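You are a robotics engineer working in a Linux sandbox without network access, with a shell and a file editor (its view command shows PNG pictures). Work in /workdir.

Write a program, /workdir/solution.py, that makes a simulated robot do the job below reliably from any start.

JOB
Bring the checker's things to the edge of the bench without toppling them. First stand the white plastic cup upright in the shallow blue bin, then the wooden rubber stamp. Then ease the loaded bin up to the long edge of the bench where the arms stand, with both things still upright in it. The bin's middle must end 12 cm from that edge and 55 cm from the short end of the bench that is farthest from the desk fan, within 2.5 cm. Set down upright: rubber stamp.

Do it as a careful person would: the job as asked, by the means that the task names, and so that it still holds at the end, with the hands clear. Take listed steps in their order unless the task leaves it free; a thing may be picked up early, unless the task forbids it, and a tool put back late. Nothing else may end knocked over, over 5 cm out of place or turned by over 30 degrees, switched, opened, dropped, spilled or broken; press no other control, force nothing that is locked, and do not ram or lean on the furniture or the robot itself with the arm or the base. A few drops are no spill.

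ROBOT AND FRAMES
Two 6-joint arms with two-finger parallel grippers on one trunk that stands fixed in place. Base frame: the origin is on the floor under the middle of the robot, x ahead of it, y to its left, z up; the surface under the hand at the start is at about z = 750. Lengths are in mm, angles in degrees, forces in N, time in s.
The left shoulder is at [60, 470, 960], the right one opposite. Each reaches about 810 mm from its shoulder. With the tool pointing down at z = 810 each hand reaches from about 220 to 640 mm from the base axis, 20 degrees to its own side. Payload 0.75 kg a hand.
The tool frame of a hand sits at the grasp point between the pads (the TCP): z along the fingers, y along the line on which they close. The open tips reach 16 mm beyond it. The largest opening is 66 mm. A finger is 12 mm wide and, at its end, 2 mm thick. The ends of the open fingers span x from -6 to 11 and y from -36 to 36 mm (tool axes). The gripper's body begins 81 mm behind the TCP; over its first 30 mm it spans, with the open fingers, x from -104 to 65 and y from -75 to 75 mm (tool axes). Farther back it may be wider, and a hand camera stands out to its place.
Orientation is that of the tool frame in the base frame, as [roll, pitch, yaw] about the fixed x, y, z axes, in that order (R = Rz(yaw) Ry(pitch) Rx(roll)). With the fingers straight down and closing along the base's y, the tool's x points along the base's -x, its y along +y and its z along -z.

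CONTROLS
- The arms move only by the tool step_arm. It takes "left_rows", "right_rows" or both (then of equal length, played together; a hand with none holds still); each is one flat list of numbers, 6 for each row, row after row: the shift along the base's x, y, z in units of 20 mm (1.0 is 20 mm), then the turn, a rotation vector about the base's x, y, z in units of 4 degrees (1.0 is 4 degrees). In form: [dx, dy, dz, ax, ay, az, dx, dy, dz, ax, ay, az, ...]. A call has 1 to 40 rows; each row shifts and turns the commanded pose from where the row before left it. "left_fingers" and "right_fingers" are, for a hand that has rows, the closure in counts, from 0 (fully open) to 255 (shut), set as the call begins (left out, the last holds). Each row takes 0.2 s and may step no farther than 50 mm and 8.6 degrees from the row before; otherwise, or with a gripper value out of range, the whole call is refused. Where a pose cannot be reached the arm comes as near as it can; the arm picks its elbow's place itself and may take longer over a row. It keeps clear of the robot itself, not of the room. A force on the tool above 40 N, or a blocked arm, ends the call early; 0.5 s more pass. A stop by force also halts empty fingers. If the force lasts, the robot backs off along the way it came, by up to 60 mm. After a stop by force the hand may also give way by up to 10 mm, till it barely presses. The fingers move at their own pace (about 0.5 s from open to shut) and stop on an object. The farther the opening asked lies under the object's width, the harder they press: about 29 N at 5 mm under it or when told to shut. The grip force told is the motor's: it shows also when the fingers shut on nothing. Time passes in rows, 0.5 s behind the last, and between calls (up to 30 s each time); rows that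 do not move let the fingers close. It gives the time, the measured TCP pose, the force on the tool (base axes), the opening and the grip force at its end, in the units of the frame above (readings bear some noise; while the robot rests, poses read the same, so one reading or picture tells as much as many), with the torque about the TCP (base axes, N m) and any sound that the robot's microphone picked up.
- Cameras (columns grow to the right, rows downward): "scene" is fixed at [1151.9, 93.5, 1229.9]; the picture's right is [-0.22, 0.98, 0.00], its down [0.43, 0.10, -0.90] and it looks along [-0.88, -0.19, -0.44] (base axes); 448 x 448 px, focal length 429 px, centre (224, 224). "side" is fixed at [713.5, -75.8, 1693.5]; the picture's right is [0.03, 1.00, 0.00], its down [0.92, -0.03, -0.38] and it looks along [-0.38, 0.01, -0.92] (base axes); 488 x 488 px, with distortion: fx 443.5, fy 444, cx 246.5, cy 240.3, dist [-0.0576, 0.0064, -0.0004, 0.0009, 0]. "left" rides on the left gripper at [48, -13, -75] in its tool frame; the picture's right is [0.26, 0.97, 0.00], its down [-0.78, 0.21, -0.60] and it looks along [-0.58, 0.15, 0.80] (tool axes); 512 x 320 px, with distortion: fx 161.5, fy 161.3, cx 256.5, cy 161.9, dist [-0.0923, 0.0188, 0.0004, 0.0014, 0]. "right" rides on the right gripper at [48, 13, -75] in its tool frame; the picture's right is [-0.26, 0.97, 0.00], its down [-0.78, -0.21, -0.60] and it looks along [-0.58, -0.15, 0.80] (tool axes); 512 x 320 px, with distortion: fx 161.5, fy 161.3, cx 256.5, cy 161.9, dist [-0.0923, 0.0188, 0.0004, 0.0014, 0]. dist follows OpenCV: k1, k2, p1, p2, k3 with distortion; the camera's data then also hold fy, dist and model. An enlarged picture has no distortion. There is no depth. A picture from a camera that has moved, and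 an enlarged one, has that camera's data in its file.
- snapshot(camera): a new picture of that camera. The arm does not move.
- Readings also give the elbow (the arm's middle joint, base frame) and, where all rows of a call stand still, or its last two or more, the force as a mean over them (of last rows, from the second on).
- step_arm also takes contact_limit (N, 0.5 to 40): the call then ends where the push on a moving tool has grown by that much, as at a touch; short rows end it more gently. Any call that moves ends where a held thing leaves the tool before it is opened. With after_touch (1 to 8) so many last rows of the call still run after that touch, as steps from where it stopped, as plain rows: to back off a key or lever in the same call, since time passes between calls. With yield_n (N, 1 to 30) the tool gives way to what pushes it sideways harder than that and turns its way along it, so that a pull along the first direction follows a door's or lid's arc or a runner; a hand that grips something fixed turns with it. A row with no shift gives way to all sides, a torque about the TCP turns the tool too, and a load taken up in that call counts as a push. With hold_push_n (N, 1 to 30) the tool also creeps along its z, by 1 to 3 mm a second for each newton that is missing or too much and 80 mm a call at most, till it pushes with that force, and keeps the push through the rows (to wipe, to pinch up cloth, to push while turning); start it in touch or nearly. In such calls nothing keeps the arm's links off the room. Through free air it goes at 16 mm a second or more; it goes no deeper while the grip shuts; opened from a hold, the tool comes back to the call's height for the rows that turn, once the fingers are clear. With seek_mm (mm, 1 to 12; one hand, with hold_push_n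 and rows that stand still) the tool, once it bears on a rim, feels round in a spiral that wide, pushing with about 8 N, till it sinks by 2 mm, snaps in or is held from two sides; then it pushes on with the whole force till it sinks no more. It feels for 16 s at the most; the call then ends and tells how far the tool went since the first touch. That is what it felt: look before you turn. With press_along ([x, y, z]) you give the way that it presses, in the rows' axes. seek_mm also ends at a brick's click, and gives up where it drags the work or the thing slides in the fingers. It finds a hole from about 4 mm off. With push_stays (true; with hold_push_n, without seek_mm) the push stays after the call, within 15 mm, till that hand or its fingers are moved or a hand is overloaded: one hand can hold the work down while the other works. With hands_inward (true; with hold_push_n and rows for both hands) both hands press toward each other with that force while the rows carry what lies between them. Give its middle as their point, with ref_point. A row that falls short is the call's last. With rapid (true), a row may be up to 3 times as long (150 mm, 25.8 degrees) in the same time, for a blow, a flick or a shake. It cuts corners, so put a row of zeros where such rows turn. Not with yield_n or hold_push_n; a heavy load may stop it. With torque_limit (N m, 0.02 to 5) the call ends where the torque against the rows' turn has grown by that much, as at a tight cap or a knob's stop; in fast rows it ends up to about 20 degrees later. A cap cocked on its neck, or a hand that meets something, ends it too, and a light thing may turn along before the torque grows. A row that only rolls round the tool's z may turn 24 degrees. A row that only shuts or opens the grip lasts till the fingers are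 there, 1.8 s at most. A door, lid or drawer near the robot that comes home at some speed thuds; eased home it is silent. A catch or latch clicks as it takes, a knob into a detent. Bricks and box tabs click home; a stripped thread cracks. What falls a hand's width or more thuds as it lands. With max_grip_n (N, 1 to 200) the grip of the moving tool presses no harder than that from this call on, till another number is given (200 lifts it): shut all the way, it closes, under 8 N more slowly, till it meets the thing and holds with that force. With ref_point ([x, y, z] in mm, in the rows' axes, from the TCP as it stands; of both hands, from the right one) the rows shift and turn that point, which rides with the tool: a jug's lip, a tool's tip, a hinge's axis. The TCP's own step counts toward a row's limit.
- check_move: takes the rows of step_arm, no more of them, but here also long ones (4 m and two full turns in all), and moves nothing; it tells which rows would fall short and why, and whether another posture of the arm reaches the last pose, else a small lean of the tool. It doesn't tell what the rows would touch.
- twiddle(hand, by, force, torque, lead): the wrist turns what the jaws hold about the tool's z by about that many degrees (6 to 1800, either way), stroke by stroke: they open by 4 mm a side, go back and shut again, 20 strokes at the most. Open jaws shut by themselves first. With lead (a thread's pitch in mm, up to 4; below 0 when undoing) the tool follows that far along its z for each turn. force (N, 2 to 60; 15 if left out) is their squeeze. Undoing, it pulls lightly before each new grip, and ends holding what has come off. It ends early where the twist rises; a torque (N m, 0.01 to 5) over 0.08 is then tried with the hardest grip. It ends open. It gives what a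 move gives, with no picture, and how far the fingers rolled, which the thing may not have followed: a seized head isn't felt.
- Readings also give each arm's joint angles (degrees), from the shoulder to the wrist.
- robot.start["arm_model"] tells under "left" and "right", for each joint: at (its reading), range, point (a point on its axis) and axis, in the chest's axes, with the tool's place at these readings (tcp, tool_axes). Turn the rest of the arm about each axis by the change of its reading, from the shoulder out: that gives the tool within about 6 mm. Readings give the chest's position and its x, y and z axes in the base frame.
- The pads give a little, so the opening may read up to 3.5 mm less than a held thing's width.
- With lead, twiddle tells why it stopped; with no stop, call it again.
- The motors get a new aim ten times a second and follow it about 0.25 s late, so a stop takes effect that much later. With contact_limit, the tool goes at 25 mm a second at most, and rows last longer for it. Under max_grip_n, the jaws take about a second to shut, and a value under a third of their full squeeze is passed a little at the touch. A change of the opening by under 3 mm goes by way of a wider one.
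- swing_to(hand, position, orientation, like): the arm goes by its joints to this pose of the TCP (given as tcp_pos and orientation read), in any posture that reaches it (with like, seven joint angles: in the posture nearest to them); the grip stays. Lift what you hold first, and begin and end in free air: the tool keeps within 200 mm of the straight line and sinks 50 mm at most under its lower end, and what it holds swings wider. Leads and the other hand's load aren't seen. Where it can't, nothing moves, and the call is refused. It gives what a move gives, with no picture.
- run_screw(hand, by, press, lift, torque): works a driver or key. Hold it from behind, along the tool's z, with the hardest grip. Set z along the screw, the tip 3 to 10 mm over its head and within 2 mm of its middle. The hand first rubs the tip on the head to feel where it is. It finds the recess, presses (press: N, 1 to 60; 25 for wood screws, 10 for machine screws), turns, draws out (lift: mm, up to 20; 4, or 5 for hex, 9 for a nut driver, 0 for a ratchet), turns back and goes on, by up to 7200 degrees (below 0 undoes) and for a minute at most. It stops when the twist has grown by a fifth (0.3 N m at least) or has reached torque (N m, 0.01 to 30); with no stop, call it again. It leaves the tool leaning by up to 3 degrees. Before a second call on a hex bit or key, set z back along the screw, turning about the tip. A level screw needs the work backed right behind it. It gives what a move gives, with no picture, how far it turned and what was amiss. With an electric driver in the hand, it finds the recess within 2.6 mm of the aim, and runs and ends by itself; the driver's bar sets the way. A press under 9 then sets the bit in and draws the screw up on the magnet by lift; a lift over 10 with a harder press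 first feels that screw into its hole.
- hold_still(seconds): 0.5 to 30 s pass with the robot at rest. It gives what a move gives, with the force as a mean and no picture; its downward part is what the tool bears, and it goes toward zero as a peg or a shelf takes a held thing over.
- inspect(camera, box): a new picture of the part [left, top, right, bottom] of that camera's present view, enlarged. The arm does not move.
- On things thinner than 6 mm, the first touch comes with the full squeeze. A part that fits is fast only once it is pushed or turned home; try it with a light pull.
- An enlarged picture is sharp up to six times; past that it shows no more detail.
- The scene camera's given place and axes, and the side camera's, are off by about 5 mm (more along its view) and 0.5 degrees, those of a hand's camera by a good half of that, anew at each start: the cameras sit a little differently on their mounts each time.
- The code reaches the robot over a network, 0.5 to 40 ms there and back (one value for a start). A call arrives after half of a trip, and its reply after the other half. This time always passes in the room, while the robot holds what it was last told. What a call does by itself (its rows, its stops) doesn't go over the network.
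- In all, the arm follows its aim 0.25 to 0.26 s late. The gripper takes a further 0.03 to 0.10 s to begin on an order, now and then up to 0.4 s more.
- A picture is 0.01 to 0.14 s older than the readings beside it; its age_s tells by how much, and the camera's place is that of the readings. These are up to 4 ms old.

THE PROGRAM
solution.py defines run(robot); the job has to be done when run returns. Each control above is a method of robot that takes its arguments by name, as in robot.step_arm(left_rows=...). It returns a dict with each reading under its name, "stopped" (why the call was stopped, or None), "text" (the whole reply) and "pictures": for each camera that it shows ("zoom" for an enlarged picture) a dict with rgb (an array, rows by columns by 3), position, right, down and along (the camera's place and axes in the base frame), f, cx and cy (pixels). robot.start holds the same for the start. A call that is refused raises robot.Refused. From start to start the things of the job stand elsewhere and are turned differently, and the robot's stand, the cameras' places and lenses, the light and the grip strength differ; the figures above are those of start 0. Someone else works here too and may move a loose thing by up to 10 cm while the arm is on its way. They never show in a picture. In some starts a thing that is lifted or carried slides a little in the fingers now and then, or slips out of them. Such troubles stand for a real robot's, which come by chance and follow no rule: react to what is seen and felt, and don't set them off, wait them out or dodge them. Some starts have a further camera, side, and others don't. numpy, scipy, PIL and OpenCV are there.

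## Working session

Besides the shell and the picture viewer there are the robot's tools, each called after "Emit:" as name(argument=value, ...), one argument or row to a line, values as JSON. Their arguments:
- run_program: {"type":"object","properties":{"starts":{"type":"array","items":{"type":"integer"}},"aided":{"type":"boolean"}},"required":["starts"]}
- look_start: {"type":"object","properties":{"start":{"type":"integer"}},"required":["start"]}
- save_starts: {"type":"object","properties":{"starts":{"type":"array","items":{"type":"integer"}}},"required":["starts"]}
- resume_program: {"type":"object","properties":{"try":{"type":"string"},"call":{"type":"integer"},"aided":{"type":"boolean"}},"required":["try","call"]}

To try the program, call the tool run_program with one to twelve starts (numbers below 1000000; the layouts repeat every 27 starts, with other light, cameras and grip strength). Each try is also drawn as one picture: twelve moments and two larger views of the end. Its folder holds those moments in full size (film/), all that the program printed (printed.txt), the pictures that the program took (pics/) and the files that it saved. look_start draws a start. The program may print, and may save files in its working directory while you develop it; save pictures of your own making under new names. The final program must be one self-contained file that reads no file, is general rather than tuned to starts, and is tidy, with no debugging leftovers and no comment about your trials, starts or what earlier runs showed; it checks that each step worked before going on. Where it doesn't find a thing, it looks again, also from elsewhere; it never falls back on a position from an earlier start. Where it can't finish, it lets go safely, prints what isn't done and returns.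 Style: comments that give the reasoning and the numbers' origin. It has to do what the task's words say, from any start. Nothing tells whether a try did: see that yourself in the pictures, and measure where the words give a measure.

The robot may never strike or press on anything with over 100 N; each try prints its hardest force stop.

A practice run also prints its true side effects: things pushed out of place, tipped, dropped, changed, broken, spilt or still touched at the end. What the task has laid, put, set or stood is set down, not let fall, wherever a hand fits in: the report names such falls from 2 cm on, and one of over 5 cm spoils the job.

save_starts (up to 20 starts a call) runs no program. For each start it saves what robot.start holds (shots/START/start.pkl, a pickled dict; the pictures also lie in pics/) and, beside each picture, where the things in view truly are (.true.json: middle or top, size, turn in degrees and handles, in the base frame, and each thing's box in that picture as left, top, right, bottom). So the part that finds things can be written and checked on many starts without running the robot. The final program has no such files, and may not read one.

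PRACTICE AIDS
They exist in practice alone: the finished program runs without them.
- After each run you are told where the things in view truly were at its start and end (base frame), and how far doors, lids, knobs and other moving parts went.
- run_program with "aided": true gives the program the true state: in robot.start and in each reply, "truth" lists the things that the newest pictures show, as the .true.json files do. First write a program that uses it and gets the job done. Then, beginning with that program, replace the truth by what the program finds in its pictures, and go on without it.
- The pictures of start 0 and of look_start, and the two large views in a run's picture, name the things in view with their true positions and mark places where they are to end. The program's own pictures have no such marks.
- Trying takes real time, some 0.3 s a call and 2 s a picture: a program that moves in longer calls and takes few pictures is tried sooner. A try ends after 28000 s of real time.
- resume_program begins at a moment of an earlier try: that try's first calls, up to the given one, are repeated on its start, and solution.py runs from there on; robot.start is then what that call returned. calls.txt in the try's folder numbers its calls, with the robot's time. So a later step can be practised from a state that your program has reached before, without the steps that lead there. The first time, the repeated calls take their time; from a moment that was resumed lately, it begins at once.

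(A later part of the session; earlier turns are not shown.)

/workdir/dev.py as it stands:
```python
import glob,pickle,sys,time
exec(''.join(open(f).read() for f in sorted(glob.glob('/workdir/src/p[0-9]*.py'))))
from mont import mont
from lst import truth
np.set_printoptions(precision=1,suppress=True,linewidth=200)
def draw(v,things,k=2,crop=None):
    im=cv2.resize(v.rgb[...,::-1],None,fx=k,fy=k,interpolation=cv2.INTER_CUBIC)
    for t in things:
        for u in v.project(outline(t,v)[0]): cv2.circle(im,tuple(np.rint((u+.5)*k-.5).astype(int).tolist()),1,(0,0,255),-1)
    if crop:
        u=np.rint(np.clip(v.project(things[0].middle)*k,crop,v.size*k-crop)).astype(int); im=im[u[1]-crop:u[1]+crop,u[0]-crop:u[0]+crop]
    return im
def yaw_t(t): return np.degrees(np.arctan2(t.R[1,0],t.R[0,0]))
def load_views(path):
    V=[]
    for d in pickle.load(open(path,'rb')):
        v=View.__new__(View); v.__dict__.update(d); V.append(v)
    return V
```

Emit:
run_program(
  starts=[181,1,2,4,6,9,14,20],
  aided=true,
)

```text
start 181: the program ran to its end; ended at 500 s after 535 calls; force stops 1, the hardest at 40 N; side effects: none; picture: runs/048_start181/film.png
truly, at the start (base frame, mm): reject cup middle [304.0, -274.0, 800.0], turned 156.0 degrees; shallow blue bin top [550.0, -155.0, 754.0], turned -180.0 degrees; rubber stamp middle [433.0, 211.0, 788.0], turned 43.0 degrees; shallow bin middle [550.0, -155.0, 789.0], turned -180.0 degrees; bare bench strip top [370.0, -150.0, 750.0], turned 90.0 degrees; dial middle [555.0, 200.0, 798.0], turned to 0.0 degrees (shut 0.0, open 355.0); clockwork timer middle [555.0, 200.0, 767.0], turned -110.0 degrees; nozzle cap middle [635.0, -415.0, 838.0], turned 65.0 degrees; fresh glue bottle middle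 [635.0, -415.0, 798.0], turned 65.0 degrees; batch card middle [570.0, 340.0, 751.0], turned 94.0 degrees
truly, at the end (base frame, mm): reject cup middle [319.0, 167.0, 804.0], turned 145.0 degrees; shallow blue bin top [358.0, 81.0, 754.0], turned -179.0 degrees; rubber stamp middle [318.0, 14.0, 792.0], turned -15.0 degrees; shallow bin middle [358.0, 81.0, 789.0], turned -179.0 degrees; bare bench strip top [370.0, -150.0, 750.0], turned 90.0 degrees; nozzle cap middle [635.0, -415.0, 838.0], turned 65.0 degrees; ink pad middle [595.0, 485.0, 758.0], turned 90.0 degrees; fresh glue bottle middle [635.0, -415.0, 798.0], turned 65.0 degrees
truly, parts that move: dial turns from 0 (shut) to 355 (open) degrees: 0 at the start, 0 to 0 on the way, 0 at the end; bench scale tare button slides from 0 (shut) to 2 (open) mm: -0 at the start, -0 to -0 on the way, -0 at the end
Looking again: the stamp is not in the grip
LAY None; LAY 28.0; Done: cup and stamp stand in the bin at its place.
goal [358.8  78.2] bin [359.1  82.1]
j4 73 j5 25 j6 134

start 1: the program ran to its end; ended at 524 s after 484 calls; force stops 0; side effects: none; picture: runs/048_start1/film.png
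truly, at the start (base frame, mm): reject cup middle [426.0, -432.0, 800.0], turned -8.0 degrees; shallow blue bin top [567.0, -171.0, 754.0], turned 180.0 degrees; rubber stamp middle [359.0, 212.0, 788.0], turned 106.0 degrees; shallow bin middle [567.0, -171.0, 789.0], turned 180.0 degrees; bare bench strip top [370.0, -150.0, 750.0], turned 90.0 degrees; nozzle cap middle [635.0, -415.0, 838.0], turned 65.0 degrees; fresh glue bottle middle [635.0, -415.0, 798.0], turned 65.0 degrees; nozzle cap middle [700.0, -470.0, 838.0], turned 115.0 degrees; fresh glue bottle middle [700.0, -470.0, 798.0], turned 115.0 degrees; dial middle [555.0, 200.0, 798.0], turned to 0.0 degrees (shut 0.0, open 355.0); tyre bag middle [793.0, -362.0, 775.0]; clockwork timer middle [555.0, 200.0, 767.0], turned -110.0 degrees; bench scale middle [665.0, -640.0, 759.0], turned -90.0 degrees; bench scale tare button middle [579.0, -695.0, 769.0], slid to -0.0 (shut 0.0, open 2.0); flask lid middle [893.0, -245.0, 947.0], turned 90.0 degrees
truly, at the end (base frame, mm): reject cup middle [375.0, -13.0, 804.0], turned -3.0 degrees; shallow blue bin top [355.0, 78.0, 754.0], turned 178.0 degrees; rubber stamp middle [398.0, 122.0, 792.0], turned -153.0 degrees; shallow bin middle [355.0, 78.0, 789.0], turned 178.0 degrees; bare bench strip top [370.0, -150.0, 750.0], turned 90.0 degrees; nozzle cap middle [635.0, -415.0, 838.0], turned 65.0 degrees; ink pad middle [595.0, 485.0, 758.0], turned 90.0 degrees; fresh glue bottle middle [635.0, -415.0, 798.0], turned 65.0 degrees
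truly, parts that move: dial turns from 0 (shut) to 355 (open) degrees: 0 at the start, 0 to 0 on the way, 0 at the end; bench scale tare button slides from 0 (shut) to 2 (open) mm: -0 at the start, -0 to -0 on the way, -0 at the end
Looking again: the stamp is not in the grip
LAY None; LAY None; LAY None; LAY 28.0; Done: cup and stamp stand in the bin at its place.
goal [357.9  75.4] bin [355.5  78. ]
j4 54 j5 28 j6 155

start 2: the program ran to its end; ended at 493 s after 571 calls; force stops 0; side effects: none; picture: runs/048_start2/film.png
truly, at the start (base frame, mm): reject cup middle [477.0, -367.0, 800.0], turned -57.0 degrees; shallow blue bin top [545.0, -66.0, 754.0], turned -180.0 degrees; rubber stamp middle [337.0, 293.0, 788.0], turned 65.0 degrees; shallow bin middle [545.0, -66.0, 789.0], turned -180.0 degrees; bare bench strip top [370.0, -100.0, 750.0], turned 90.0 degrees; dial middle [555.0, 250.0, 798.0], turned to 0.0 degrees (shut 0.0, open 355.0); clockwork timer middle [555.0, 250.0, 767.0], turned -110.0 degrees; nozzle cap middle [635.0, -365.0, 838.0], turned 65.0 degrees
truly, at the end (base frame, mm): reject cup middle [345.0, 214.0, 804.0], turned 44.0 degrees; shallow blue bin top [361.0, 127.0, 754.0], turned -180.0 degrees; rubber stamp middle [320.0, 58.0, 792.0], turned -31.0 degrees; shallow bin middle [361.0, 127.0, 789.0], turned -180.0 degrees; bare bench strip top [370.0, -100.0, 750.0], turned 90.0 degrees; bench scale tare button middle [579.0, -645.0, 769.0], slid to -0.0 (shut 0.0, open 2.0); ink pad middle [595.0, 535.0, 758.0], turned 90.0 degrees; nozzle cap middle [635.0, -365.0, 838.0], turned 65.0 degrees; batch card middle [570.0, 390.0, 751.0], turned 94.0 degrees
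truly, parts that move: dial turns from 0 (shut) to 355 (open) degrees: 0 at the start, 0 to 0 on the way, 0 at the end; bench scale tare button slides from 0 (shut) to 2 (open) mm: -0 at the start, -0 to -0 on the way, -0 at the end
Looking again: the stamp is not in the grip
LAY None; LAY 28.0; Looking again: the stamp is not where it was
LAY 28.0; Done: cup and stamp stand in the bin at its place.
goal [359.5 125.5] bin [362.  127.2]
j4 75 j5 22 j6 142

start 4: the program ran to its end; ended at 582 s after 527 calls; force stops 0; side effects: none; picture: runs/048_start4/film.png
truly, at the start (base frame, mm): reject cup middle [328.0, -334.0, 800.0], turned -3.0 degrees; shallow blue bin top [617.0, -82.0, 754.0], turned -180.0 degrees; rubber stamp middle [493.0, 209.0, 788.0], turned -69.0 degrees; shallow bin middle [617.0, -82.0, 789.0], turned -180.0 degrees; bare bench strip top [420.0, -100.0, 750.0], turned 90.0 degrees; nozzle cap middle [685.0, -365.0, 838.0], turned 65.0 degrees; dial middle [605.0, 250.0, 798.0], turned to 0.0 degrees (shut 0.0, open 355.0); clockwork timer middle [605.0, 250.0, 767.0], turned -110.0 degrees; fresh glue bottle middle [685.0, -365.0, 798.0], turned 65.0 degrees
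truly, at the end (base frame, mm): reject cup middle [387.0, 212.0, 804.0], turned 68.0 degrees; shallow blue bin top [409.0, 129.0, 754.0], turned 180.0 degrees; rubber stamp middle [368.0, 61.0, 792.0], turned -166.0 degrees; shallow bin middle [409.0, 129.0, 789.0], turned 180.0 degrees; bare bench strip top [420.0, -100.0, 750.0], turned 90.0 degrees
truly, parts that move: dial turns from 0 (shut) to 355 (open) degrees: 0 at the start, 0 to 0 on the way, 0 at the end; bench scale tare button slides from 0 (shut) to 2 (open) mm: -0 at the start, -0 to -0 on the way, -0 at the end
Looking again: the stamp is not in the grip
LAY None; LAY None; LAY 28.0; Looking again: the stamp is not where it was
LAY 52.0; Done: cup and stamp stand in the bin at its place.
goal [411.5 125.5] bin [411.2 130.3]
j4 77 j5 11 j6 159

start 6: the program ran to its end; ended at 517 s after 576 calls; force stops 1, the hardest at 40 N; side effects: none; picture: runs/048_start6/film.png
truly, at the start (base frame, mm): reject cup middle [295.0, -202.0, 800.0], turned 145.0 degrees; shallow blue bin top [534.0, 8.0, 754.0], turned 180.0 degrees; rubber stamp middle [306.0, 191.0, 788.0], turned -140.0 degrees; shallow bin middle [534.0, 8.0, 789.0], turned 180.0 degrees; bare bench strip top [370.0, -50.0, 750.0], turned 90.0 degrees; dial middle [555.0, 300.0, 798.0], turned to 0.0 degrees (shut 0.0, open 355.0); clockwork timer middle [555.0, 300.0, 767.0], turned -110.0 degrees; batch card middle [570.0, 440.0, 751.0], turned 94.0 degrees; nozzle cap middle [635.0, -315.0, 838.0], turned 65.0 degrees; fresh glue bottle middle [635.0, -315.0, 798.0], turned 65.0 degrees
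truly, at the end (base frame, mm): reject cup middle [376.0, 265.0, 804.0], turned 170.0 degrees; shallow blue bin top [358.0, 181.0, 754.0], turned -177.0 degrees; rubber stamp middle [318.0, 178.0, 792.0], turned 77.0 degrees; shallow bin middle [358.0, 181.0, 789.0], turned -177.0 degrees; bare bench strip top [370.0, -50.0, 750.0], turned 90.0 degrees; batch card middle [570.0, 440.0, 751.0], turned 94.0 degrees; ink pad middle [595.0, 585.0, 758.0], turned 90.0 degrees; dial middle [555.0, 300.0, 798.0], turned to 0.0 degrees (shut 0.0, open 355.0)
truly, parts that move: dial turns from 0 (shut) to 355 (open) degrees: 0 at the start, 0 to 0 on the way, 0 at the end; bench scale tare button slides from 0 (shut) to 2 (open) mm: -0 at the start, -0 to -0 on the way, -0 at the end; desk fan vanes turns from 0 (shut) to 180 (open) degrees: 0 at the start, 0 to 0 on the way, 0 at the end
Looking again: the stamp is not in the grip
LAY None; LAY None; LAY 28.0; Looking again: a move was stopped: stopped in row 5 (right hand): the force on the tool passed its limit at 40 N (the readings are from after the stop); the commanded pose is now the measured one
LAY 28.0; Done: cup and stamp stand in the bin at its place.
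goal [359.1 177.1] bin [358.7 180.6]
j4 56 j5 10 j6 152

start 9: the program ran to its end; ended at 626 s after 678 calls; force stops 0; side effects: none; picture: runs/048_start9/film.png
truly, at the start (base frame, mm): reject cup middle [395.0, -250.0, 800.0], turned 107.0 degrees; shallow blue bin top [599.0, -51.0, 754.0], turned 180.0 degrees; rubber stamp middle [340.0, 151.0, 788.0], turned -151.0 degrees; shallow bin middle [599.0, -51.0, 789.0], turned 180.0 degrees; bare bench strip top [370.0, -100.0, 750.0], turned 90.0 degrees; dial middle [555.0, 250.0, 798.0], turned to 0.0 degrees (shut 0.0, open 355.0); clockwork timer middle [555.0, 250.0, 767.0], turned -110.0 degrees; nozzle cap middle [635.0, -365.0, 838.0], turned 65.0 degrees; batch card middle [570.0, 390.0, 751.0], turned 94.0 degrees
truly, at the end (base frame, mm): reject cup middle [402.0, 37.0, 804.0], turned 125.0 degrees; shallow blue bin top [356.0, 128.0, 754.0], turned 179.0 degrees; rubber stamp middle [315.0, 126.0, 792.0], turned 24.0 degrees; shallow bin middle [356.0, 128.0, 789.0], turned 179.0 degrees; bare bench strip top [370.0, -100.0, 750.0], turned 90.0 degrees; bench scale tare button middle [579.0, -645.0, 769.0], slid to -0.0 (shut 0.0, open 2.0); ink pad middle [595.0, 535.0, 758.0], turned 90.0 degrees; batch card middle [570.0, 390.0, 751.0], turned 94.0 degrees; nozzle cap middle [635.0, -365.0, 838.0], turned 65.0 degrees
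truly, parts that move: dial turns from 0 (shut) to 355 (open) degrees: 0 at the start, 0 to 0 on the way, 0 at the end; bench scale tare button slides from 0 (shut) to 2 (open) mm: -0 at the start, -0 to -0 on the way, -0 at the end
Looking again: the stamp is not in the grip
LAY None; LAY None; LAY 28.0; LAY 28.0; Looking again: a move was stopped: stopped in row 8 (left hand): the held thing left the tool; the commanded pose is now the measured one
LAY 28.0; Done: cup and stamp stand in the bin at its place.
goal [356.5 125.4] bin [354.4 126. ]
j4 65 j5 14 j6 158

start 14: the program ran to its end; ended at 368 s after 263 calls; force stops 0; side effects: stamp was dropped, not set down; rubber stamp was let fall 10 cm into its place; picture: runs/048_start14/film.png
truly, at the start (base frame, mm): reject cup middle [321.0, -305.0, 800.0], turned 92.0 degrees; shallow blue bin top [556.0, 31.0, 754.0], turned 180.0 degrees; rubber stamp middle [367.0, 360.0, 788.0], turned -47.0 degrees; shallow bin middle [556.0, 31.0, 789.0], turned 180.0 degrees; bare bench strip top [320.0, 0.0, 750.0], turned 90.0 degrees; dial middle [505.0, 350.0, 798.0], turned to 0.0 degrees (shut 0.0, open 355.0); clockwork timer middle [505.0, 350.0, 767.0], turned -110.0 degrees; batch card middle [520.0, 490.0, 751.0], turned 94.0 degrees; plastic flower middle [723.0, 420.0, 752.0], turned 153.0 degrees; nozzle cap middle [585.0, -265.0, 838.0], turned 65.0 degrees; sponge middle [675.0, 550.0, 766.0]; ink pad middle [545.0, 635.0, 758.0], turned 90.0 degrees; plastic flower middle [766.0, 390.0, 752.0], turned 12.0 degrees; fresh glue bottle middle [585.0, -265.0, 798.0], turned 65.0 degrees; plastic flower middle [786.0, 397.0, 752.0], turned -35.0 degrees; plain toy head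 middle [808.0, 255.0, 779.0], turned -61.0 degrees
truly, at the end (base frame, mm): reject cup middle [536.0, -57.0, 804.0], turned 129.0 degrees; shallow blue bin top [556.0, 31.0, 754.0], turned -180.0 degrees; rubber stamp middle [523.0, 143.0, 792.0], turned -50.0 degrees; shallow bin middle [556.0, 31.0, 789.0], turned -180.0 degrees; bare bench strip top [320.0, 0.0, 750.0], turned 90.0 degrees; bench scale tare button middle [529.0, -545.0, 769.0], slid to -0.0 (shut 0.0, open 2.0); batch card middle [520.0, 490.0, 751.0], turned 94.0 degrees; dial middle [505.0, 350.0, 798.0], turned to 0.0 degrees (shut 0.0, open 355.0); ink pad middle [545.0, 635.0, 758.0], turned 90.0 degrees; clockwork timer middle [505.0, 350.0, 767.0], turned -110.0 degrees; desk fan middle [593.0, -814.0, 949.0], turned 155.0 degrees; bench scale middle [615.0, -490.0, 759.0], turned -90.0 degrees; desk fan speed dial middle [623.0, -751.0, 797.0], turned to 0.0 degrees (shut 0.0, open 120.0)
truly, parts that move: dial turns from 0 (shut) to 355 (open) degrees: 0 at the start, 0 to 0 on the way, 0 at the end; bench scale tare button slides from 0 (shut) to 2 (open) mm: -0 at the start, -0 to -0 on the way, -0 at the end; desk fan vanes turns from 0 (shut) to 180 (open) degrees: 0 at the start, 0 to 0 on the way, 0 at the end; desk fan speed dial turns from 0 (shut) to 120 (open) degrees: 0 at the start, 0 to 0 on the way, 0 at the end
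Looking again: the stamp is not in the grip
Looking again: not to be seen: stamp
Looking again: not to be seen: stamp
Looking again: not to be seen: stamp
Looking again: not to be seen: stamp
Looking again: not to be seen: stamp
Looking again: not to be seen: stamp
Looking again: not to be seen: stamp
Not done: the stamp does not stand in the bin; the bin is not at its place; the end state could not be checked (not to be seen: stamp)
goal [314.5 227.4] bin [554.4  31.8]
j4 50 j5 10 j6 105

start 20: the program ran to its end; ended at 438 s after 328 calls; force stops 0; side effects: stamp tipped; stamp was dropped, not set down; rubber stamp was let fall 10 cm into its place; picture: runs/048_start20/film.png
truly, at the start (base frame, mm): reject cup middle [298.0, -392.0, 800.0], turned -86.0 degrees; shallow blue bin top [625.0, -111.0, 754.0], turned -180.0 degrees; rubber stamp middle [439.0, 181.0, 788.0], turned 116.0 degrees; shallow bin middle [625.0, -111.0, 789.0], turned -180.0 degrees; bare bench strip top [370.0, -150.0, 750.0], turned 90.0 degrees; dial middle [555.0, 200.0, 798.0], turned to 0.0 degrees (shut 0.0, open 355.0); clockwork timer middle [555.0, 200.0, 767.0], turned -110.0 degrees; nozzle cap middle [635.0, -415.0, 838.0], turned 65.0 degrees; batch card middle [570.0, 340.0, 751.0], turned 94.0 degrees; fresh glue bottle middle [635.0, -415.0, 798.0], turned 65.0 degrees
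truly, at the end (base frame, mm): reject cup middle [655.0, -205.0, 804.0], turned -45.0 degrees; shallow blue bin top [624.0, -111.0, 754.0], turned 180.0 degrees; rubber stamp middle [598.0, -165.0, 789.0], turned 44.0 degrees; shallow bin middle [624.0, -111.0, 789.0], turned 180.0 degrees; bare bench strip top [370.0, -150.0, 750.0], turned 90.0 degrees; nozzle cap middle [635.0, -415.0, 838.0], turned 65.0 degrees; ink pad middle [595.0, 485.0, 758.0], turned 90.0 degrees; fresh glue bottle middle [635.0, -415.0, 798.0], turned 65.0 degrees
truly, parts that move: dial turns from 0 (shut) to 355 (open) degrees: 0 at the start, 0 to 0 on the way, 0 at the end; bench scale tare button slides from 0 (shut) to 2 (open) mm: -0 at the start, -0 to -0 on the way, -0 at the end
Looking again: the stamp is not in the grip
Looking again: not to be seen: stamp
Looking again: not to be seen: stamp
Looking again: not to be seen: stamp
Looking again: not to be seen: stamp
Looking again: not to be seen: stamp
Looking again: not to be seen: stamp
Looking again: not to be seen: stamp
Not done: the stamp does not stand in the bin; the bin is not at its place; the end state could not be checked (not to be seen: stamp)
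goal [360.   79.6] bin [ 625.8 -109.4]
j4 84 j5 10 j6 100
```

```bash
cd /workdir; ls; wc -l src/*; cat build.sh; cat show.py; cat debug.py; cat t32.py
```

```text
audit.py
build.sh
debug.py
dev.py
e1.py
e2.py
ed.py
geo.py
lst.py
m157.py
m160.py
mont.py
old
pics
pl.py
probe.py
rb.py
rec.py
rel.py
runs
score.py
shots
show.py
sinks.py
slides.py
solution.py
src
start0
t1.py
t10.py
t11.py
t12.py
t13.py
t14.py
t15.py
t16.py
t17.py
t2.py
t20.py
t21.py
t22.py
t23.py
t24.py
t25.py
t26.pkl
t26.py
t27.py
t28.py
t3.py
t30.py
t31.py
t32.py
t33.py
t34.py
t35.py
t4.py
t40.py
t41.py
t42.py
t43.py
t44.py
t5.py
t6.py
t7.py
t8.py
t9.py
v
wr.py
wr2.py
x_body.py
x_drop.py
x_pad.py
x_probe.py
  154 src/p1_views.py
  129 src/p2_map.py
  337 src/p3_things.py
  283 src/p4_arm.py
  102 src/p5_room.py
   90 src/p6_bench.py
  295 src/p7_plan.py
  448 src/p8_job.py
 1838 total
# sh build.sh [debug.py [more.py]] : without arguments the clean program
cat src/p*.py "$@" > solution.py
from dev import *
SH={s.name:s for s in(CUP,STAMP,BIN)}
def load_look(run,n):
    tag,D,T=pickle.load(open(f'runs/{run}/look{n:02d}.pkl','rb'));V=[]
    if isinstance(D,int): V=load_look(run,D)[0]; D=[]
    for d in D:
        v=View.__new__(View); v.__dict__.update(d); v.bin=None; c=d.get('clear')
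        if v.rgb.ndim<3: v.rgb=cv2.imdecode(v.rgb,1); c=np.unpackbits(c)[:v.rgb[...,0].size].reshape(v.rgb.shape[:2])>0
        v.balance(np.array(v.white)); v.clear=v.clear if c is None else c; V.append(v)
    return V,[Thing(SH[a],R,p,q) for a,R,p,q in T]
if __name__=='__main__':
    ims=[]
    for a in sys.argv[1:]:
        run,ns=a.split(':')
        for n in ns.split(','):
            V,T=load_look(run,int(n)); T=T[:1]
            r=[draw(V[0],T,1)]+[draw(v,T,2,160) if T else cv2.resize(v.rgb[...,::-1],(320,320)) for v in V[1:] if v.camera in('scene','side')][:2]
            ims.append(np.hstack(r+[np.zeros((320,320,3),np.uint8)]*(3-len(r))))
    mont(ims,1 if len(ims)<4 else 2,'v/a.png')


# ---- debug appendix ----
import time as _time, pickle as _pickle, resource as _res
np.set_printoptions(precision=1,suppress=True,linewidth=200)
_T0=_time.time(); _N=[0]
def LOG(*a):
    with open('log.txt','a') as f: print('%4.0f'%(_time.time()-_T0),*[round(float(x),2) if isinstance(x,(float,np.floating)) else x for x in a],file=f)
def _t(t): return '%s %s tilt %.1f yaw %.1f q %.2f;'%(t.shape.name,t.p,t.tilt,np.degrees(np.arctan2(t.R[1,0],t.R[0,0])),t.quality)
_last=[None]
def KEEP(views,things,tag):
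    _N[0]+=1
    same=_last[0] is not None and _last[0][0]==[id(v) for v in views] and _last[0][2] is views[0]
    D=_last[0][1] if same else [{k:(cv2.imencode('.png',x)[1] if k=='rgb' else np.packbits(x) if k=='clear' else x) for k,x in v.__dict__.items() if k not in('likeness','tints','cloth','by_bin','bin')} for v in views]
    if not same: _last[0]=([id(v) for v in views],_N[0],views[0])
    _pickle.dump((tag,D,[(t.shape.name,t.R,t.p,t.quality) for t in things]),open('look%02d.pkl'%_N[0],'wb'))
    LOG('look',_N[0],tag,_t(things[0]) if things else '')
def _wrap(owner,name,after):
    f=getattr(owner,name) if owner else globals()[name]
    def g(*a,**k):
        r=f(*a,**k); after(r,*a,**k); return r
    setattr(owner,name,g) if owner else globals().__setitem__(name,g)
_wrap(Job,'locate',lambda r,j,s,v,anywhere=False:KEEP(v,([j.things[s]] if s in j.things else [])+j.others(s),'ok' if r else 'MISS '+s.name))
_wrap(Job,'see_in_hand',lambda r,j:(KEEP(r,[j.things[j.held.shape]]+j.others(j.held.shape),'hand'),LOG('  held',j.held.p,j.held.R[:,2]*57.3,'gap',j.grip.arm.gap,'slid',np.linalg.norm(j.held.placed(j.grip.found.local(j.grip.p))),'low',j.things[j.held.shape].lowest)))
_wrap(Job,'take',lambda r,j,s,w:LOG('take',r,w.arm.gap,w.arm.readings[w.arm.name+'_finger_force']))
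_wrap(Job,'finish',lambda r,j:(LOG('END',*map(_t,j.things.values()),'goal',j.goal,'MB',_res.getrusage(0).ru_maxrss//1024),print('goal',j.goal,'bin',j.things[BIN].p[:2])))
_wrap(Arm,'move',lambda r,a,R,p,*x,**k:LOG(' move',a.name,p,a.pose[1]-p,np.degrees(rotvec_of(a.pose[0]@R.T))))
_wrap(Arm,'step',lambda r,a,**k:(r and LOG('STOPPED',r,a.gap),print(a.name,round(a.stretch(*a.pose)),*a.readings[a.name+'_wrist_force'],file=open('force.txt','a'))))
_wrap(Arm,'held_back',lambda r,a,R,ab,p:r and LOG('held back',a.name,p,np.degrees(yaw_of(R)),np.degrees(np.arccos(min(1,-R[2,2])))))
_wrap(Room,'picture',lambda v,r,c:c in r.arms and LOG(' reg',c,v.C-v.C0,np.degrees(rotvec_of(v.R@v.R0.T))))
_w=lambda w:'cost %.1f %s %s yaw %.0f tilt %.0f'%(w.cost,w.arm.name,w.p,np.degrees(yaw_of(w.R)),np.degrees(np.arccos(min(1,-w.R[2,2]))))
_wrap(None,'plan_transfer',lambda r,*a:LOG('way',_w(r[0]),'RELAY' if r[1] else ''))
_wrap(None,'plan_righting',lambda r,*a:LOG('righting way',r[0] and _w(r[0])))
_wrap(Job,'lift',lambda r,*a:LOG('lift',r))
_wrap(None,'plan_slide',lambda r,*a:LOG('slide',_w(r[0]),r[1]))
_wrap(None,'line_through',lambda r,p,n:LOG('edge',r[0]*57.3,r[1],np.rint(p@r[0]-r[1]).astype(int)))
_wrap(None,'fan_evidence',lambda r,v:LOG('fan',v.camera,r.max()))
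_init=Trouble.__init__
def _ti(self,*a): _init(self,*a); LOG('TROUBLE',*a)
Trouble.__init__=_ti

# ---- test: the stamp slips out over the bin, once ----
_sd=Job.set_down; _done=[]
def _s(j,target):
    if target.shape is STAMP and over_bin(j.things[BIN],target.p) and not _done:
        _done.append(1); arm=j.grip.arm; R,p=j.tool_for(target)
        rng=np.random.default_rng(int(abs(j.room.robot.start['left_tcp_pos'][0])*10))
        a=rng.uniform(0,6.28)
        arm.move(turn(np.radians(10)*np.array([np.cos(a),np.sin(a),0]))@R,p+np.r_[rng.uniform(-8,15),rng.uniform(-10,40),rng.uniform(90,110)],80,tries=2)
        arm.fingers(52); arm.fingers(0); j.check_grip()
    _sd(j,target)
Job.set_down=_s
_wrap(None,'plan_laying_clear',lambda r,*a:(LOG('laying way',r[0] and _w(r[0]),r[0] and r[0].gap),print('LAY',r[0] and r[0].gap,end='; ')))
_J=[]
_wrap(Arm,'step',lambda r,a,**k:_J.append(np.degrees(a.joints)))
_wrap(Job,'finish',lambda r,j:print('j4 %.0f j5 %.0f j6 %.0f'%(abs(np.array(_J)[:,3]).max(),np.array(_J)[:,4].min(),abs(np.array(_J)[:,5]).max())))
```

```bash
cd /workdir; grep -v " reg \|edge\|fan" runs/048_start14/log.txt | cut -c1-170 | tail -80; cat runs/048_start14/printed.txt | tail
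```

```text
 257 look 43 ok cup [533.9 -56.  754. ] tilt 0.0 yaw -3.9 q 0.91;
 258 look 44 MISS stamp stamp [506.7 127.6 862.3] tilt 10.4 yaw 135.2 q 0.65;
 264 look 45 ok bin [554.4  31.8 750. ] tilt 0.0 yaw 179.8 q 0.71;
 266 look 46 ok cup [534.1 -55.8 754. ] tilt 0.0 yaw -4.6 q 0.90;
 267 look 47 MISS stamp stamp [506.7 127.6 862.3] tilt 10.4 yaw 135.2 q 0.65;
 275 look 48 ok bin [554.4  31.8 750. ] tilt 0.0 yaw -0.2 q 0.70;
 277 look 49 ok cup [534.1 -55.8 754. ] tilt 0.0 yaw -15.4 q 0.91;
 284 look 50 MISS stamp stamp [506.7 127.6 862.3] tilt 10.4 yaw 135.2 q 0.65;
 294 look 51 ok bin [554.4  31.8 750. ] tilt 0.0 yaw -0.2 q 0.71;
 298 look 52 ok cup [534.  -55.8 754. ] tilt 0.0 yaw -27.1 q 0.90;
 310 look 53 MISS stamp stamp [506.7 127.6 862.3] tilt 10.4 yaw 135.2 q 0.65;
 310 TROUBLE not to be seen: stamp
 319 look 54 ok bin [555.7  31.7 750. ] tilt 0.0 yaw -0.3 q 0.70;
 320 look 55 ok cup [533.9 -56.  754. ] tilt 0.0 yaw -4.2 q 0.90;
 321 look 56 MISS stamp stamp [506.7 127.6 862.3] tilt 10.4 yaw 135.2 q 0.65;
 327 look 57 ok bin [554.2  31.8 750. ] tilt 0.0 yaw -0.3 q 0.71;
 328 look 58 ok cup [534.1 -55.9 754. ] tilt 0.0 yaw -6.3 q 0.90;
 330 look 59 MISS stamp stamp [506.7 127.6 862.3] tilt 10.4 yaw 135.2 q 0.65;
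 337 look 60 ok bin [554.4  31.8 750. ] tilt 0.0 yaw -0.3 q 0.71;
 342 look 61 ok cup [534.1 -55.9 754. ] tilt 0.0 yaw -6.7 q 0.91;
 347 look 62 MISS stamp stamp [506.7 127.6 862.3] tilt 10.4 yaw 135.2 q 0.65;
 357 look 63 ok bin [554.4  31.8 750. ] tilt 0.0 yaw -0.2 q 0.71;
 361 look 64 ok cup [534.2 -55.8 754. ] tilt 0.0 yaw -6.2 q 0.90;
 369 look 65 MISS stamp stamp [506.7 127.6 862.3] tilt 10.4 yaw 135.2 q 0.65;
 369 TROUBLE not to be seen: stamp
 379 look 66 ok bin [555.8  31.8 750. ] tilt 0.0 yaw -0.3 q 0.68;
 380 look 67 ok cup [533.8 -56.  754. ] tilt 0.0 yaw -4.6 q 0.90;
 381 look 68 MISS stamp stamp [506.7 127.6 862.3] tilt 10.4 yaw 135.2 q 0.65;
 387 look 69 ok bin [554.4  31.8 750. ] tilt 0.0 yaw -0.3 q 0.71;
 389 look 70 ok cup [534.  -55.9 754. ] tilt 0.0 yaw -13.8 q 0.90;
 391 look 71 MISS stamp stamp [506.7 127.6 862.3] tilt 10.4 yaw 135.2 q 0.65;
 398 look 72 ok bin [554.4  31.8 750. ] tilt 0.0 yaw -0.2 q 0.71;
 400 look 73 ok cup [534.  -55.8 754. ] tilt 0.0 yaw 1.8 q 0.90;
 404 look 74 MISS stamp stamp [506.7 127.6 862.3] tilt 10.4 yaw 135.2 q 0.65;
 413 look 75 ok bin [554.5  31.8 750. ] tilt 0.0 yaw -0.3 q 0.71;
 416 look 76 ok cup [534.1 -55.8 754. ] tilt 0.0 yaw 1.8 q 0.90;
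 424 look 77 MISS stamp stamp [506.7 127.6 862.3] tilt 10.4 yaw 135.2 q 0.65;
 424 TROUBLE not to be seen: stamp
 433 look 78 ok bin [555.6  31.7 750. ] tilt 0.0 yaw -0.4 q 0.68;
 433 look 79 ok cup [534.  -56.1 754. ] tilt 0.0 yaw 2.7 q 0.90;
 434 look 80 MISS stamp stamp [506.7 127.6 862.3] tilt 10.4 yaw 135.2 q 0.65;
 439 look 81 ok bin [554.3  31.8 750. ] tilt 0.0 yaw -0.3 q 0.71;
 440 look 82 ok cup [533.9 -55.9 754. ] tilt 0.0 yaw -4.5 q 0.90;
 441 look 83 MISS stamp stamp [506.7 127.6 862.3] tilt 10.4 yaw 135.2 q 0.65;
 448 look 84 ok bin [554.4  31.8 750. ] tilt 0.0 yaw -0.2 q 0.71;
 452 look 85 ok cup [534.  -55.9 754. ] tilt 0.0 yaw -9.3 q 0.90;
 456 look 86 MISS stamp stamp [506.7 127.6 862.3] tilt 10.4 yaw 135.2 q 0.65;
 466 look 87 ok bin [554.5  31.8 750. ] tilt 0.0 yaw -0.2 q 0.71;
 470 look 88 ok cup [534.1 -55.8 754. ] tilt 0.0 yaw 0.3 q 0.90;
 476 look 89 MISS stamp stamp [506.7 127.6 862.3] tilt 10.4 yaw 135.2 q 0.65;
 476 TROUBLE not to be seen: stamp
 487 look 90 ok bin [555.5  31.8 750. ] tilt 0.0 yaw -0.3 q 0.70;
 487 look 91 ok cup [533.8 -56.1 754. ] tilt 0.0 yaw -3.9 q 0.91;
 488 look 92 MISS stamp stamp [506.7 127.6 862.3] tilt 10.4 yaw 135.2 q 0.65;
 494 look 93 ok bin [554.3  31.7 750. ] tilt 0.0 yaw -0.3 q 0.70;
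 495 look 94 ok cup [534.  -55.9 754. ] tilt 0.0 yaw -15.4 q 0.90;
 497 look 95 MISS stamp stamp [506.7 127.6 862.3] tilt 10.4 yaw 135.2 q 0.65;
 503 look 96 ok bin [554.4  31.8 750. ] tilt 0.0 yaw -0.2 q 0.71;
 507 look 97 ok cup [534.1 -55.8 754. ] tilt 0.0 yaw -27.8 q 0.90;
 512 look 98 MISS stamp stamp [506.7 127.6 862.3] tilt 10.4 yaw 135.2 q 0.65;
 521 look 99 ok bin [554.4  31.8 750. ] tilt 0.0 yaw -0.3 q 0.71;
 525 look 100 ok cup [533.9 -55.8 754. ] tilt 0.0 yaw -5.3 q 0.90;
 531 look 101 MISS stamp stamp [506.7 127.6 862.3] tilt 10.4 yaw 135.2 q 0.65;
 531 TROUBLE not to be seen: stamp
 541 look 102 ok bin [555.7  31.8 750. ] tilt 0.0 yaw -0.3 q 0.69;
 541 look 103 ok cup [533.8 -56.  754. ] tilt 0.0 yaw -13.2 q 0.90;
 542 look 104 MISS stamp stamp [506.7 127.6 862.3] tilt 10.4 yaw 135.2 q 0.65;
 547 look 105 ok bin [554.3  31.8 750. ] tilt 0.0 yaw -0.3 q 0.71;
 548 look 106 ok cup [534.  -55.9 754. ] tilt 0.0 yaw -6.2 q 0.90;
 549 look 107 MISS stamp stamp [506.7 127.6 862.3] tilt 10.4 yaw 135.2 q 0.65;
 556 look 108 ok bin [554.3  31.8 750. ] tilt 0.0 yaw -0.2 q 0.71;
 559 look 109 ok cup [533.9 -55.8 754. ] tilt 0.0 yaw -6.6 q 0.91;
 564 look 110 MISS stamp stamp [506.7 127.6 862.3] tilt 10.4 yaw 135.2 q 0.65;
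 574 look 111 ok bin [554.4  31.8 750. ] tilt 0.0 yaw -0.2 q 0.70;
 578 look 112 ok cup [533.9 -55.8 754. ] tilt 0.0 yaw 1.7 q 0.90;
 587 look 113 MISS stamp stamp [506.7 127.6 862.3] tilt 10.4 yaw 135.2 q 0.65;
 587 TROUBLE not to be seen: stamp
 594  move left [ 310.  560. 1060.] [ 6.7 -0.   0.3] [-0.8 -0.3  0.1]
 596  move right [ 310. -560. 1060.] [ 5.4 -1.1 -0.8] [ 1.   0.2 -0.3]
 596 END bin [554.4  31.8 750. ] tilt 0.0 yaw -0.2 q 0.70; cup [533.9 -55.8 754. ] tilt 0.0 yaw 1.7 q 0.90; stamp [506.7 127.6 862.3] tilt 10.4 yaw 135.2 q 0.65; goal [31
Looking again: not to be seen: stamp
Looking again: not to be seen: stamp
Looking again: not to be seen: stamp
Looking again: not to be seen: stamp
Looking again: not to be seen: stamp
Looking again: not to be seen: stamp
Looking again: not to be seen: stamp
Not done: the stamp does not stand in the bin; the bin is not at its place; the end state could not be checked (not to be seen: stamp)
goal [314.5 227.4] bin [554.4  31.8]
j4 50 j5 10 j6 105
```

```bash
cd /workdir; cat src/p1_views.py src/p2_map.py
```

```text
"""Stands the white cup and the rubber stamp in the blue bin, then slides the bin to its place at the bench's edge.

The arms' readings are off by some degrees, which is too much for this job. So the hand cameras first map the printed
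cloth on the bench; every later picture is matched to that map, which tells where its camera, and so the hand, truly
is. Cup, stamp and bin are found by fitting their outlines to the pictures. A planner picks hand, grip and spot by
reach and clearance. The main loop always does the first step that the pictures show as not yet done, so a thing that
is moved or lost on the way is found and fetched again.

Lengths are in mm and in the base frame unless said otherwise. R is a rotation matrix and p a position.
Sizes and colours of the things were measured in the cameras' pictures.
"""

import collections
import copy
import itertools

import cv2
import numpy as np
from scipy import optimize, spatial
from scipy.spatial.transform import Rotation

# The height of the bench top, from the robot's data.
BENCH_Z = 750.0
UP = np.array([0.0, 0.0, 1.0])


def unit(v):
    return v / np.linalg.norm(v, axis=-1, keepdims=True)


def turn(rotvec):
    return Rotation.from_rotvec(rotvec).as_matrix()


def rotvec_of(matrix):
    return Rotation.from_matrix(matrix).as_rotvec()


def inverse(R, p):
    return R.T, -R.T @ p


def ramp(x, low, high):
    """0 at low, 1 at high and level beyond; low may be the greater."""
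    return np.clip((x - low) / (high - low), 0, 1)


# ---------------------------------------------------------------------------------------------------------------------
# Pictures
# ---------------------------------------------------------------------------------------------------------------------

def disc(radius):
    return cv2.getStructuringElement(cv2.MORPH_ELLIPSE, (2 * radius + 1, 2 * radius + 1))


def opened(mask, radius):
    return cv2.morphologyEx(mask.astype(np.uint8), cv2.MORPH_OPEN, disc(radius)) > 0


def grown(mask, radius):
    return cv2.dilate(mask.astype(np.uint8), disc(radius)) > 0


def large(mask, pixels):
    """The mask's patches of at least that size."""
    _, labels, stats, _ = cv2.connectedComponentsWithStats(mask.astype(np.uint8))
    return mask & (stats[:, cv2.CC_STAT_AREA] >= pixels)[labels]


def sample(image, uv):
    """Bilinear values of an image at pixel places of any array shape."""
    flat = uv.reshape(-1, 2).astype(np.float32)
    count = len(flat)
    # cv2.remap takes maps of under 32767 columns, so the list is folded.
    folded = np.pad(flat, ((0, -count % 1024), (0, 0))).reshape(-1, 1024, 2)
    out = cv2.remap(image, folded, None, cv2.INTER_LINEAR, borderMode=cv2.BORDER_REPLICATE)
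    return out.reshape((-1,) + image.shape[2:])[:count].reshape(uv.shape[:-1] + image.shape[2:])


class View:
    """A picture, the pose that was read for its camera (C0, R0) and the true one (C, R)."""

    def __init__(self, picture, camera, white=(0.0, 0.0)):
        self.camera = camera
        self.rgb = np.ascontiguousarray(picture["rgb"])
        self.f = np.array([picture["f"], picture.get("fy", picture["f"])], float)
        # The given centre counts from a pixel's corner, OpenCV from its middle.
        self.centre = np.array([picture["cx"], picture["cy"]], float) - 0.5
        self.dist = np.array(picture.get("dist", np.zeros(5)), float)
        u, _, vt = np.linalg.svd(np.array([picture[k] for k in ("right", "down", "along")], float).T)
        self.C0, self.R0 = np.array(picture["position"], float), u @ vt
        self.C, self.R = self.C0.copy(), self.R0.copy()
        # How far the read pose may be off (mm, degrees): a hand's by its joints, a fixed camera's by its mount.
        self.doubt = (6.0, 3.0 if camera in ("left", "right") else 0.5)
        self.joints = self.bin = None
        self.size = np.array(self.rgb.shape[1::-1])
        # The cloth is the brightest large thing and fills over a sixth of any picture.
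        self.level = np.percentile(self.rgb.max(2), 85) + 1.0
        self.balance(white)

    def balance(self, white):
        """Takes the camera's colour cast out, and marks the black robot and the blue bin."""
        rgb = cv2.GaussianBlur(self.rgb.astype(np.float32), (0, 0), 0.6)
        log = np.log(rgb + 8)
        # Redness and yellowness are log ratios of the channels, 0 for white; light is 1 for the lit cloth.
        red, yellow = log[..., 0] - log[..., 1] - white[0], log[..., 1] - log[..., 2] - white[1]
        light = rgb.max(2) / self.level
        self.white, self.tints, self.likeness = white, (red, yellow, light), {}
        # The bin has 2.5 times as much blue as red or more (the log of that is 0.9).
        blue = opened((red + yellow < -0.9) & (light > 0.25), 2)
        # The robot is a third as light as the cloth at most, and big; small dark patches are print or shade.
        dark = large(opened((light < 0.36) & (red + yellow < 0.28), 3) & ~blue, 900)
        self.clear = ~grown(dark, 1)
        self.cloth = ~grown(dark | opened(blue, 7), 2)
        # The bin's whole outline, closed over what stands in front of it and drawn in by 3 pixels.
        self.by_bin = np.zeros(light.shape, np.uint8)
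        patches = grown(large(blue, 900), 20).astype(np.uint8)
        for patch in cv2.findContours(patches, cv2.RETR_EXTERNAL, cv2.CHAIN_APPROX_SIMPLE)[0]:
            cv2.fillConvexPoly(self.by_bin, cv2.convexHull(patch), 1)
        self.by_bin = cv2.erode(self.by_bin, disc(23))

    def hide(self, lumps):
        """Counts as unseen what lies within the outlines of these convex lumps of points."""
        mask = np.zeros(self.clear.shape, np.uint8)
        for lump in lumps:
            lump = lump[(lump - self.C) @ self.R[:, 2] > 10]
            if len(lump):
                cv2.fillConvexPoly(mask, cv2.convexHull(np.rint(self.project(lump)).astype(np.int32)), 1)
        self.clear = self.clear & ~grown(mask, 1)

    def project(self, points):
        """Pixel places of points, with OpenCV's lens model. What is behind the camera lands far outside."""
        local = (np.asarray(points, float) - self.C) @ self.R
        xy = np.clip(local[..., :2] / np.maximum(local[..., 2:], 1e-3), -4, 4)
        x, y = xy[..., 0], xy[..., 1]
        k1, k2, p1, p2, k3 = self.dist
        r2 = x * x + y * y
        gain = 1 + r2 * (k1 + r2 * (k2 + r2 * k3))
        bent = np.stack([x * gain + 2 * p1 * x * y + p2 * (r2 + 2 * x * x),
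                         y * gain + 2 * p2 * x * y + p1 * (r2 + 2 * y * y)], -1)
        return bent * self.f + self.centre

    def rays_to(self, points):
        """Unit rays toward the points, in the camera's own axes."""
        return unit(points - self.C) @ self.R

    def pixel_at(self, points):
        """How many mm a pixel covers at each point."""
        return np.linalg.norm(points - self.C, axis=-1) / self.f[0]

    def shows(self, uv, mask):
        """Whether each pixel place is in the picture and on the mask."""
        index = np.clip(np.rint(uv), 0, self.size - 1).astype(int)
        return ((uv >= 0) & (uv <= self.size - 1)).all(-1) & mask[index[..., 1], index[..., 0]]


# ---------------------------------------------------------------------------------------------------------------------
# The map of the bench: the cloth's print tells where a camera truly is
# ---------------------------------------------------------------------------------------------------------------------

# The plan is a picture of the bench top from straight above: rows along x, columns along y.
# Its cell is about what a pixel of a hand's camera covers from 300 mm; it spans all that the arms could reach.
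CELL = 2.0
PLAN_ORIGIN = np.array([100.0, -1000.0])
PLAN_SHAPE = (400, 1000)
# Half the side of a patch that is matched, in cells: enough to hold a stripe's edge and some print.
PATCH = 10


def plan_to_base(cells):
    """Points on the bench for places (column, row) on the plan."""
    cells = np.asarray(cells, float).reshape(-1, 2)
    return np.c_[PLAN_ORIGIN + CELL * cells[:, ::-1], np.full(len(cells), BENCH_Z)]


class Plan:
    """A view laid flat on the bench top."""
    POINTS = plan_to_base(np.dstack(np.indices(PLAN_SHAPE)[::-1])).reshape(*PLAN_SHAPE, 3)

    def __init__(self, view):
        uv = view.project(self.POINTS).astype(np.float32)
        steps = [np.linalg.norm(np.gradient(uv, axis=axis), axis=2) for axis in (0, 1)]
        # In pixels a mm; where a pixel covers over 7 mm, the print is lost.
        self.sharpness = np.minimum(*steps) / CELL
        self.valid = view.shows(uv, view.cloth) & (self.sharpness > 1 / 7)
        self.rgb = cv2.remap(view.rgb, uv, None, cv2.INTER_LINEAR).astype(np.float32)
        # Detail is brightness relative to the 50 mm around, so that light, shade and colour cast drop out.
        weight = self.valid.astype(np.float32)[..., None]
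        mean = cv2.blur(self.rgb * weight, (25, 25)) / (cv2.blur(weight, (25, 25))[..., None] + 1e-3)
        self.detail = cv2.GaussianBlur((self.rgb / (mean + 10) - mean / (mean + 10)) * weight, (0, 0), 0.8)


def peak_offset(three):
    """Where the parabola through three scores peaks, from the middle one."""
    bend = three[0] - 2 * three[1] + three[2]
    return 0.5 * (three[0] - three[2]) / bend if bend < 0 else 0.0


def match_plans(a, b, reach, most=150):
    """Places on plan a and the same places on plan b, sought up to `reach` mm apart."""
    span = int(reach / CELL)
    usable = cv2.blur((a.valid & b.valid).astype(np.float32), (2 * PATCH + 1,) * 2) > 0.9
    border = PATCH + span
    usable[:border] = usable[-border:] = usable[:, :border] = usable[:, -border:] = False
    corners = cv2.goodFeaturesToTrack(a.detail[..., 1], most, 0.01, 9, mask=usable.astype(np.uint8), blockSize=9)
    here, there = [], []
    for u, v in ([] if corners is None else corners.reshape(-1, 2).astype(int)):
        patch = a.detail[v - PATCH:v + PATCH + 1, u - PATCH:u + PATCH + 1]
        window = b.detail[v - border:v + border + 1, u - border:u + border + 1]
        score = cv2.matchTemplate(window, patch, cv2.TM_CCOEFF_NORMED)
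        _, best, _, (i, j) = cv2.minMaxLoc(score)
        if best > 0.6 and 0 < i < 2 * span and 0 < j < 2 * span:
            here.append((u, v))
            there.append((u - span + i + peak_offset(score[j, i - 1:i + 2]),
                          v - span + j + peak_offset(score[j - 1:j + 2, i])))
    if len(here) < 10:
        return np.zeros((0, 3)), np.zeros((0, 3))
    # Only matches on the flat cloth obey one homography; ten that do are no chance.
    here, there = np.array(here, float), np.array(there)
    _, good = cv2.findHomography(here, there, cv2.RANSAC, 1.2)
    good = np.zeros(len(here), bool) if good is None or good.sum() < 10 else good.ravel() > 0
    return plan_to_base(here[good]), plan_to_base(there[good])


def ground_and_slope(view, rays):
    """Where camera rays meet the bench, the slope of that by the camera's shift and turn, and its blur."""
    d = rays @ view.R.T
    arm = d * ((BENCH_Z - view.C[2]) / d[:, 2:])
    by_shift = np.eye(3)[:2] - (d[:, :2] / d[:, 2:])[:, :, None] * UP
    by_turn = np.cross(arm[:, None, :], by_shift)
    blur = np.linalg.norm(arm, axis=1) / view.f[0] * rays[:, 2] / np.sqrt(np.abs(d[:, 2]))
    return (view.C + arm)[:, :2], np.concatenate([by_shift, by_turn], 2), blur


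def adjust(views, ties):
    """Bundle adjustment of the views' poses on the flat bench.

    A tie is a view and its rays, then a second view and its rays to the same places, or None and those places."""
    slot = {view: slice(6 * k, 6 * k + 6) for k, view in enumerate(views)}
    for step in range(12):
        normal, pull = np.zeros((6 * len(views),) * 2), np.zeros(6 * len(views))
        for view in views:
            own = slot[view]
            trust = np.repeat([view.doubt[0], np.radians(view.doubt[1])], 3) ** -2.0
            normal[own, own] += np.diag(trust)
            pull[own] -= trust * np.r_[view.C - view.C0, rotvec_of(view.R @ view.R0.T)]
        for a, rays_a, b, rays_b in ties:
            place, slope, blur = ground_and_slope(a, rays_a)
            slopes = [(a, slope)]
            if b is None:
                other = rays_b[:, :2]
            else:
                other, slope, blur_b = ground_and_slope(b, rays_b)
                slopes.append((b, -slope))
                blur = np.hypot(blur, blur_b)
            miss = place - other
            for view, slope in slopes:
                # A miss counts relative to the cameras' height, or shrinking the whole scene would pay.
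                slope[:, :, 2] -= miss / ((view.C[2] - BENCH_Z) * len(slopes))
            # A match is good to 0.3 mm and a quarter of a pixel. Step by step, false ones are given less say.
            sigma = 0.3 + 0.25 * blur
            weight = sigma ** -2 / (1 + (miss ** 2).sum(1) / (sigma * max(1.5, 20 / 2 ** step)) ** 2)
            for view, slope in slopes:
                pull[slot[view]] -= np.einsum("n,nij,ni->j", weight, slope, miss)
                for second, second_slope in slopes:
                    normal[slot[view], slot[second]] += np.einsum("n,nij,nik->jk", weight, slope, second_slope)
        change = np.linalg.solve(normal, pull)
        for view in views:
            shift, twist = change[slot[view]].reshape(2, 3)
            view.C, view.R = view.C + shift, turn(twist) @ view.R


def tie_views(views, reach, same_camera=False):
    """Corrects the views' poses so that all show the print at the same places."""
    plans = [Plan(view) for view in views]
    ties = []
    for (a, plan_a), (b, plan_b) in itertools.combinations(zip(views, plans), 2):
        if same_camera and a.camera != b.camera:
            continue
        here, there = match_plans(plan_a, plan_b, reach, 80)
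        if len(here):
            ties.append((a, a.rays_to(here), b, b.rays_to(there)))
    adjust(views, ties)
```

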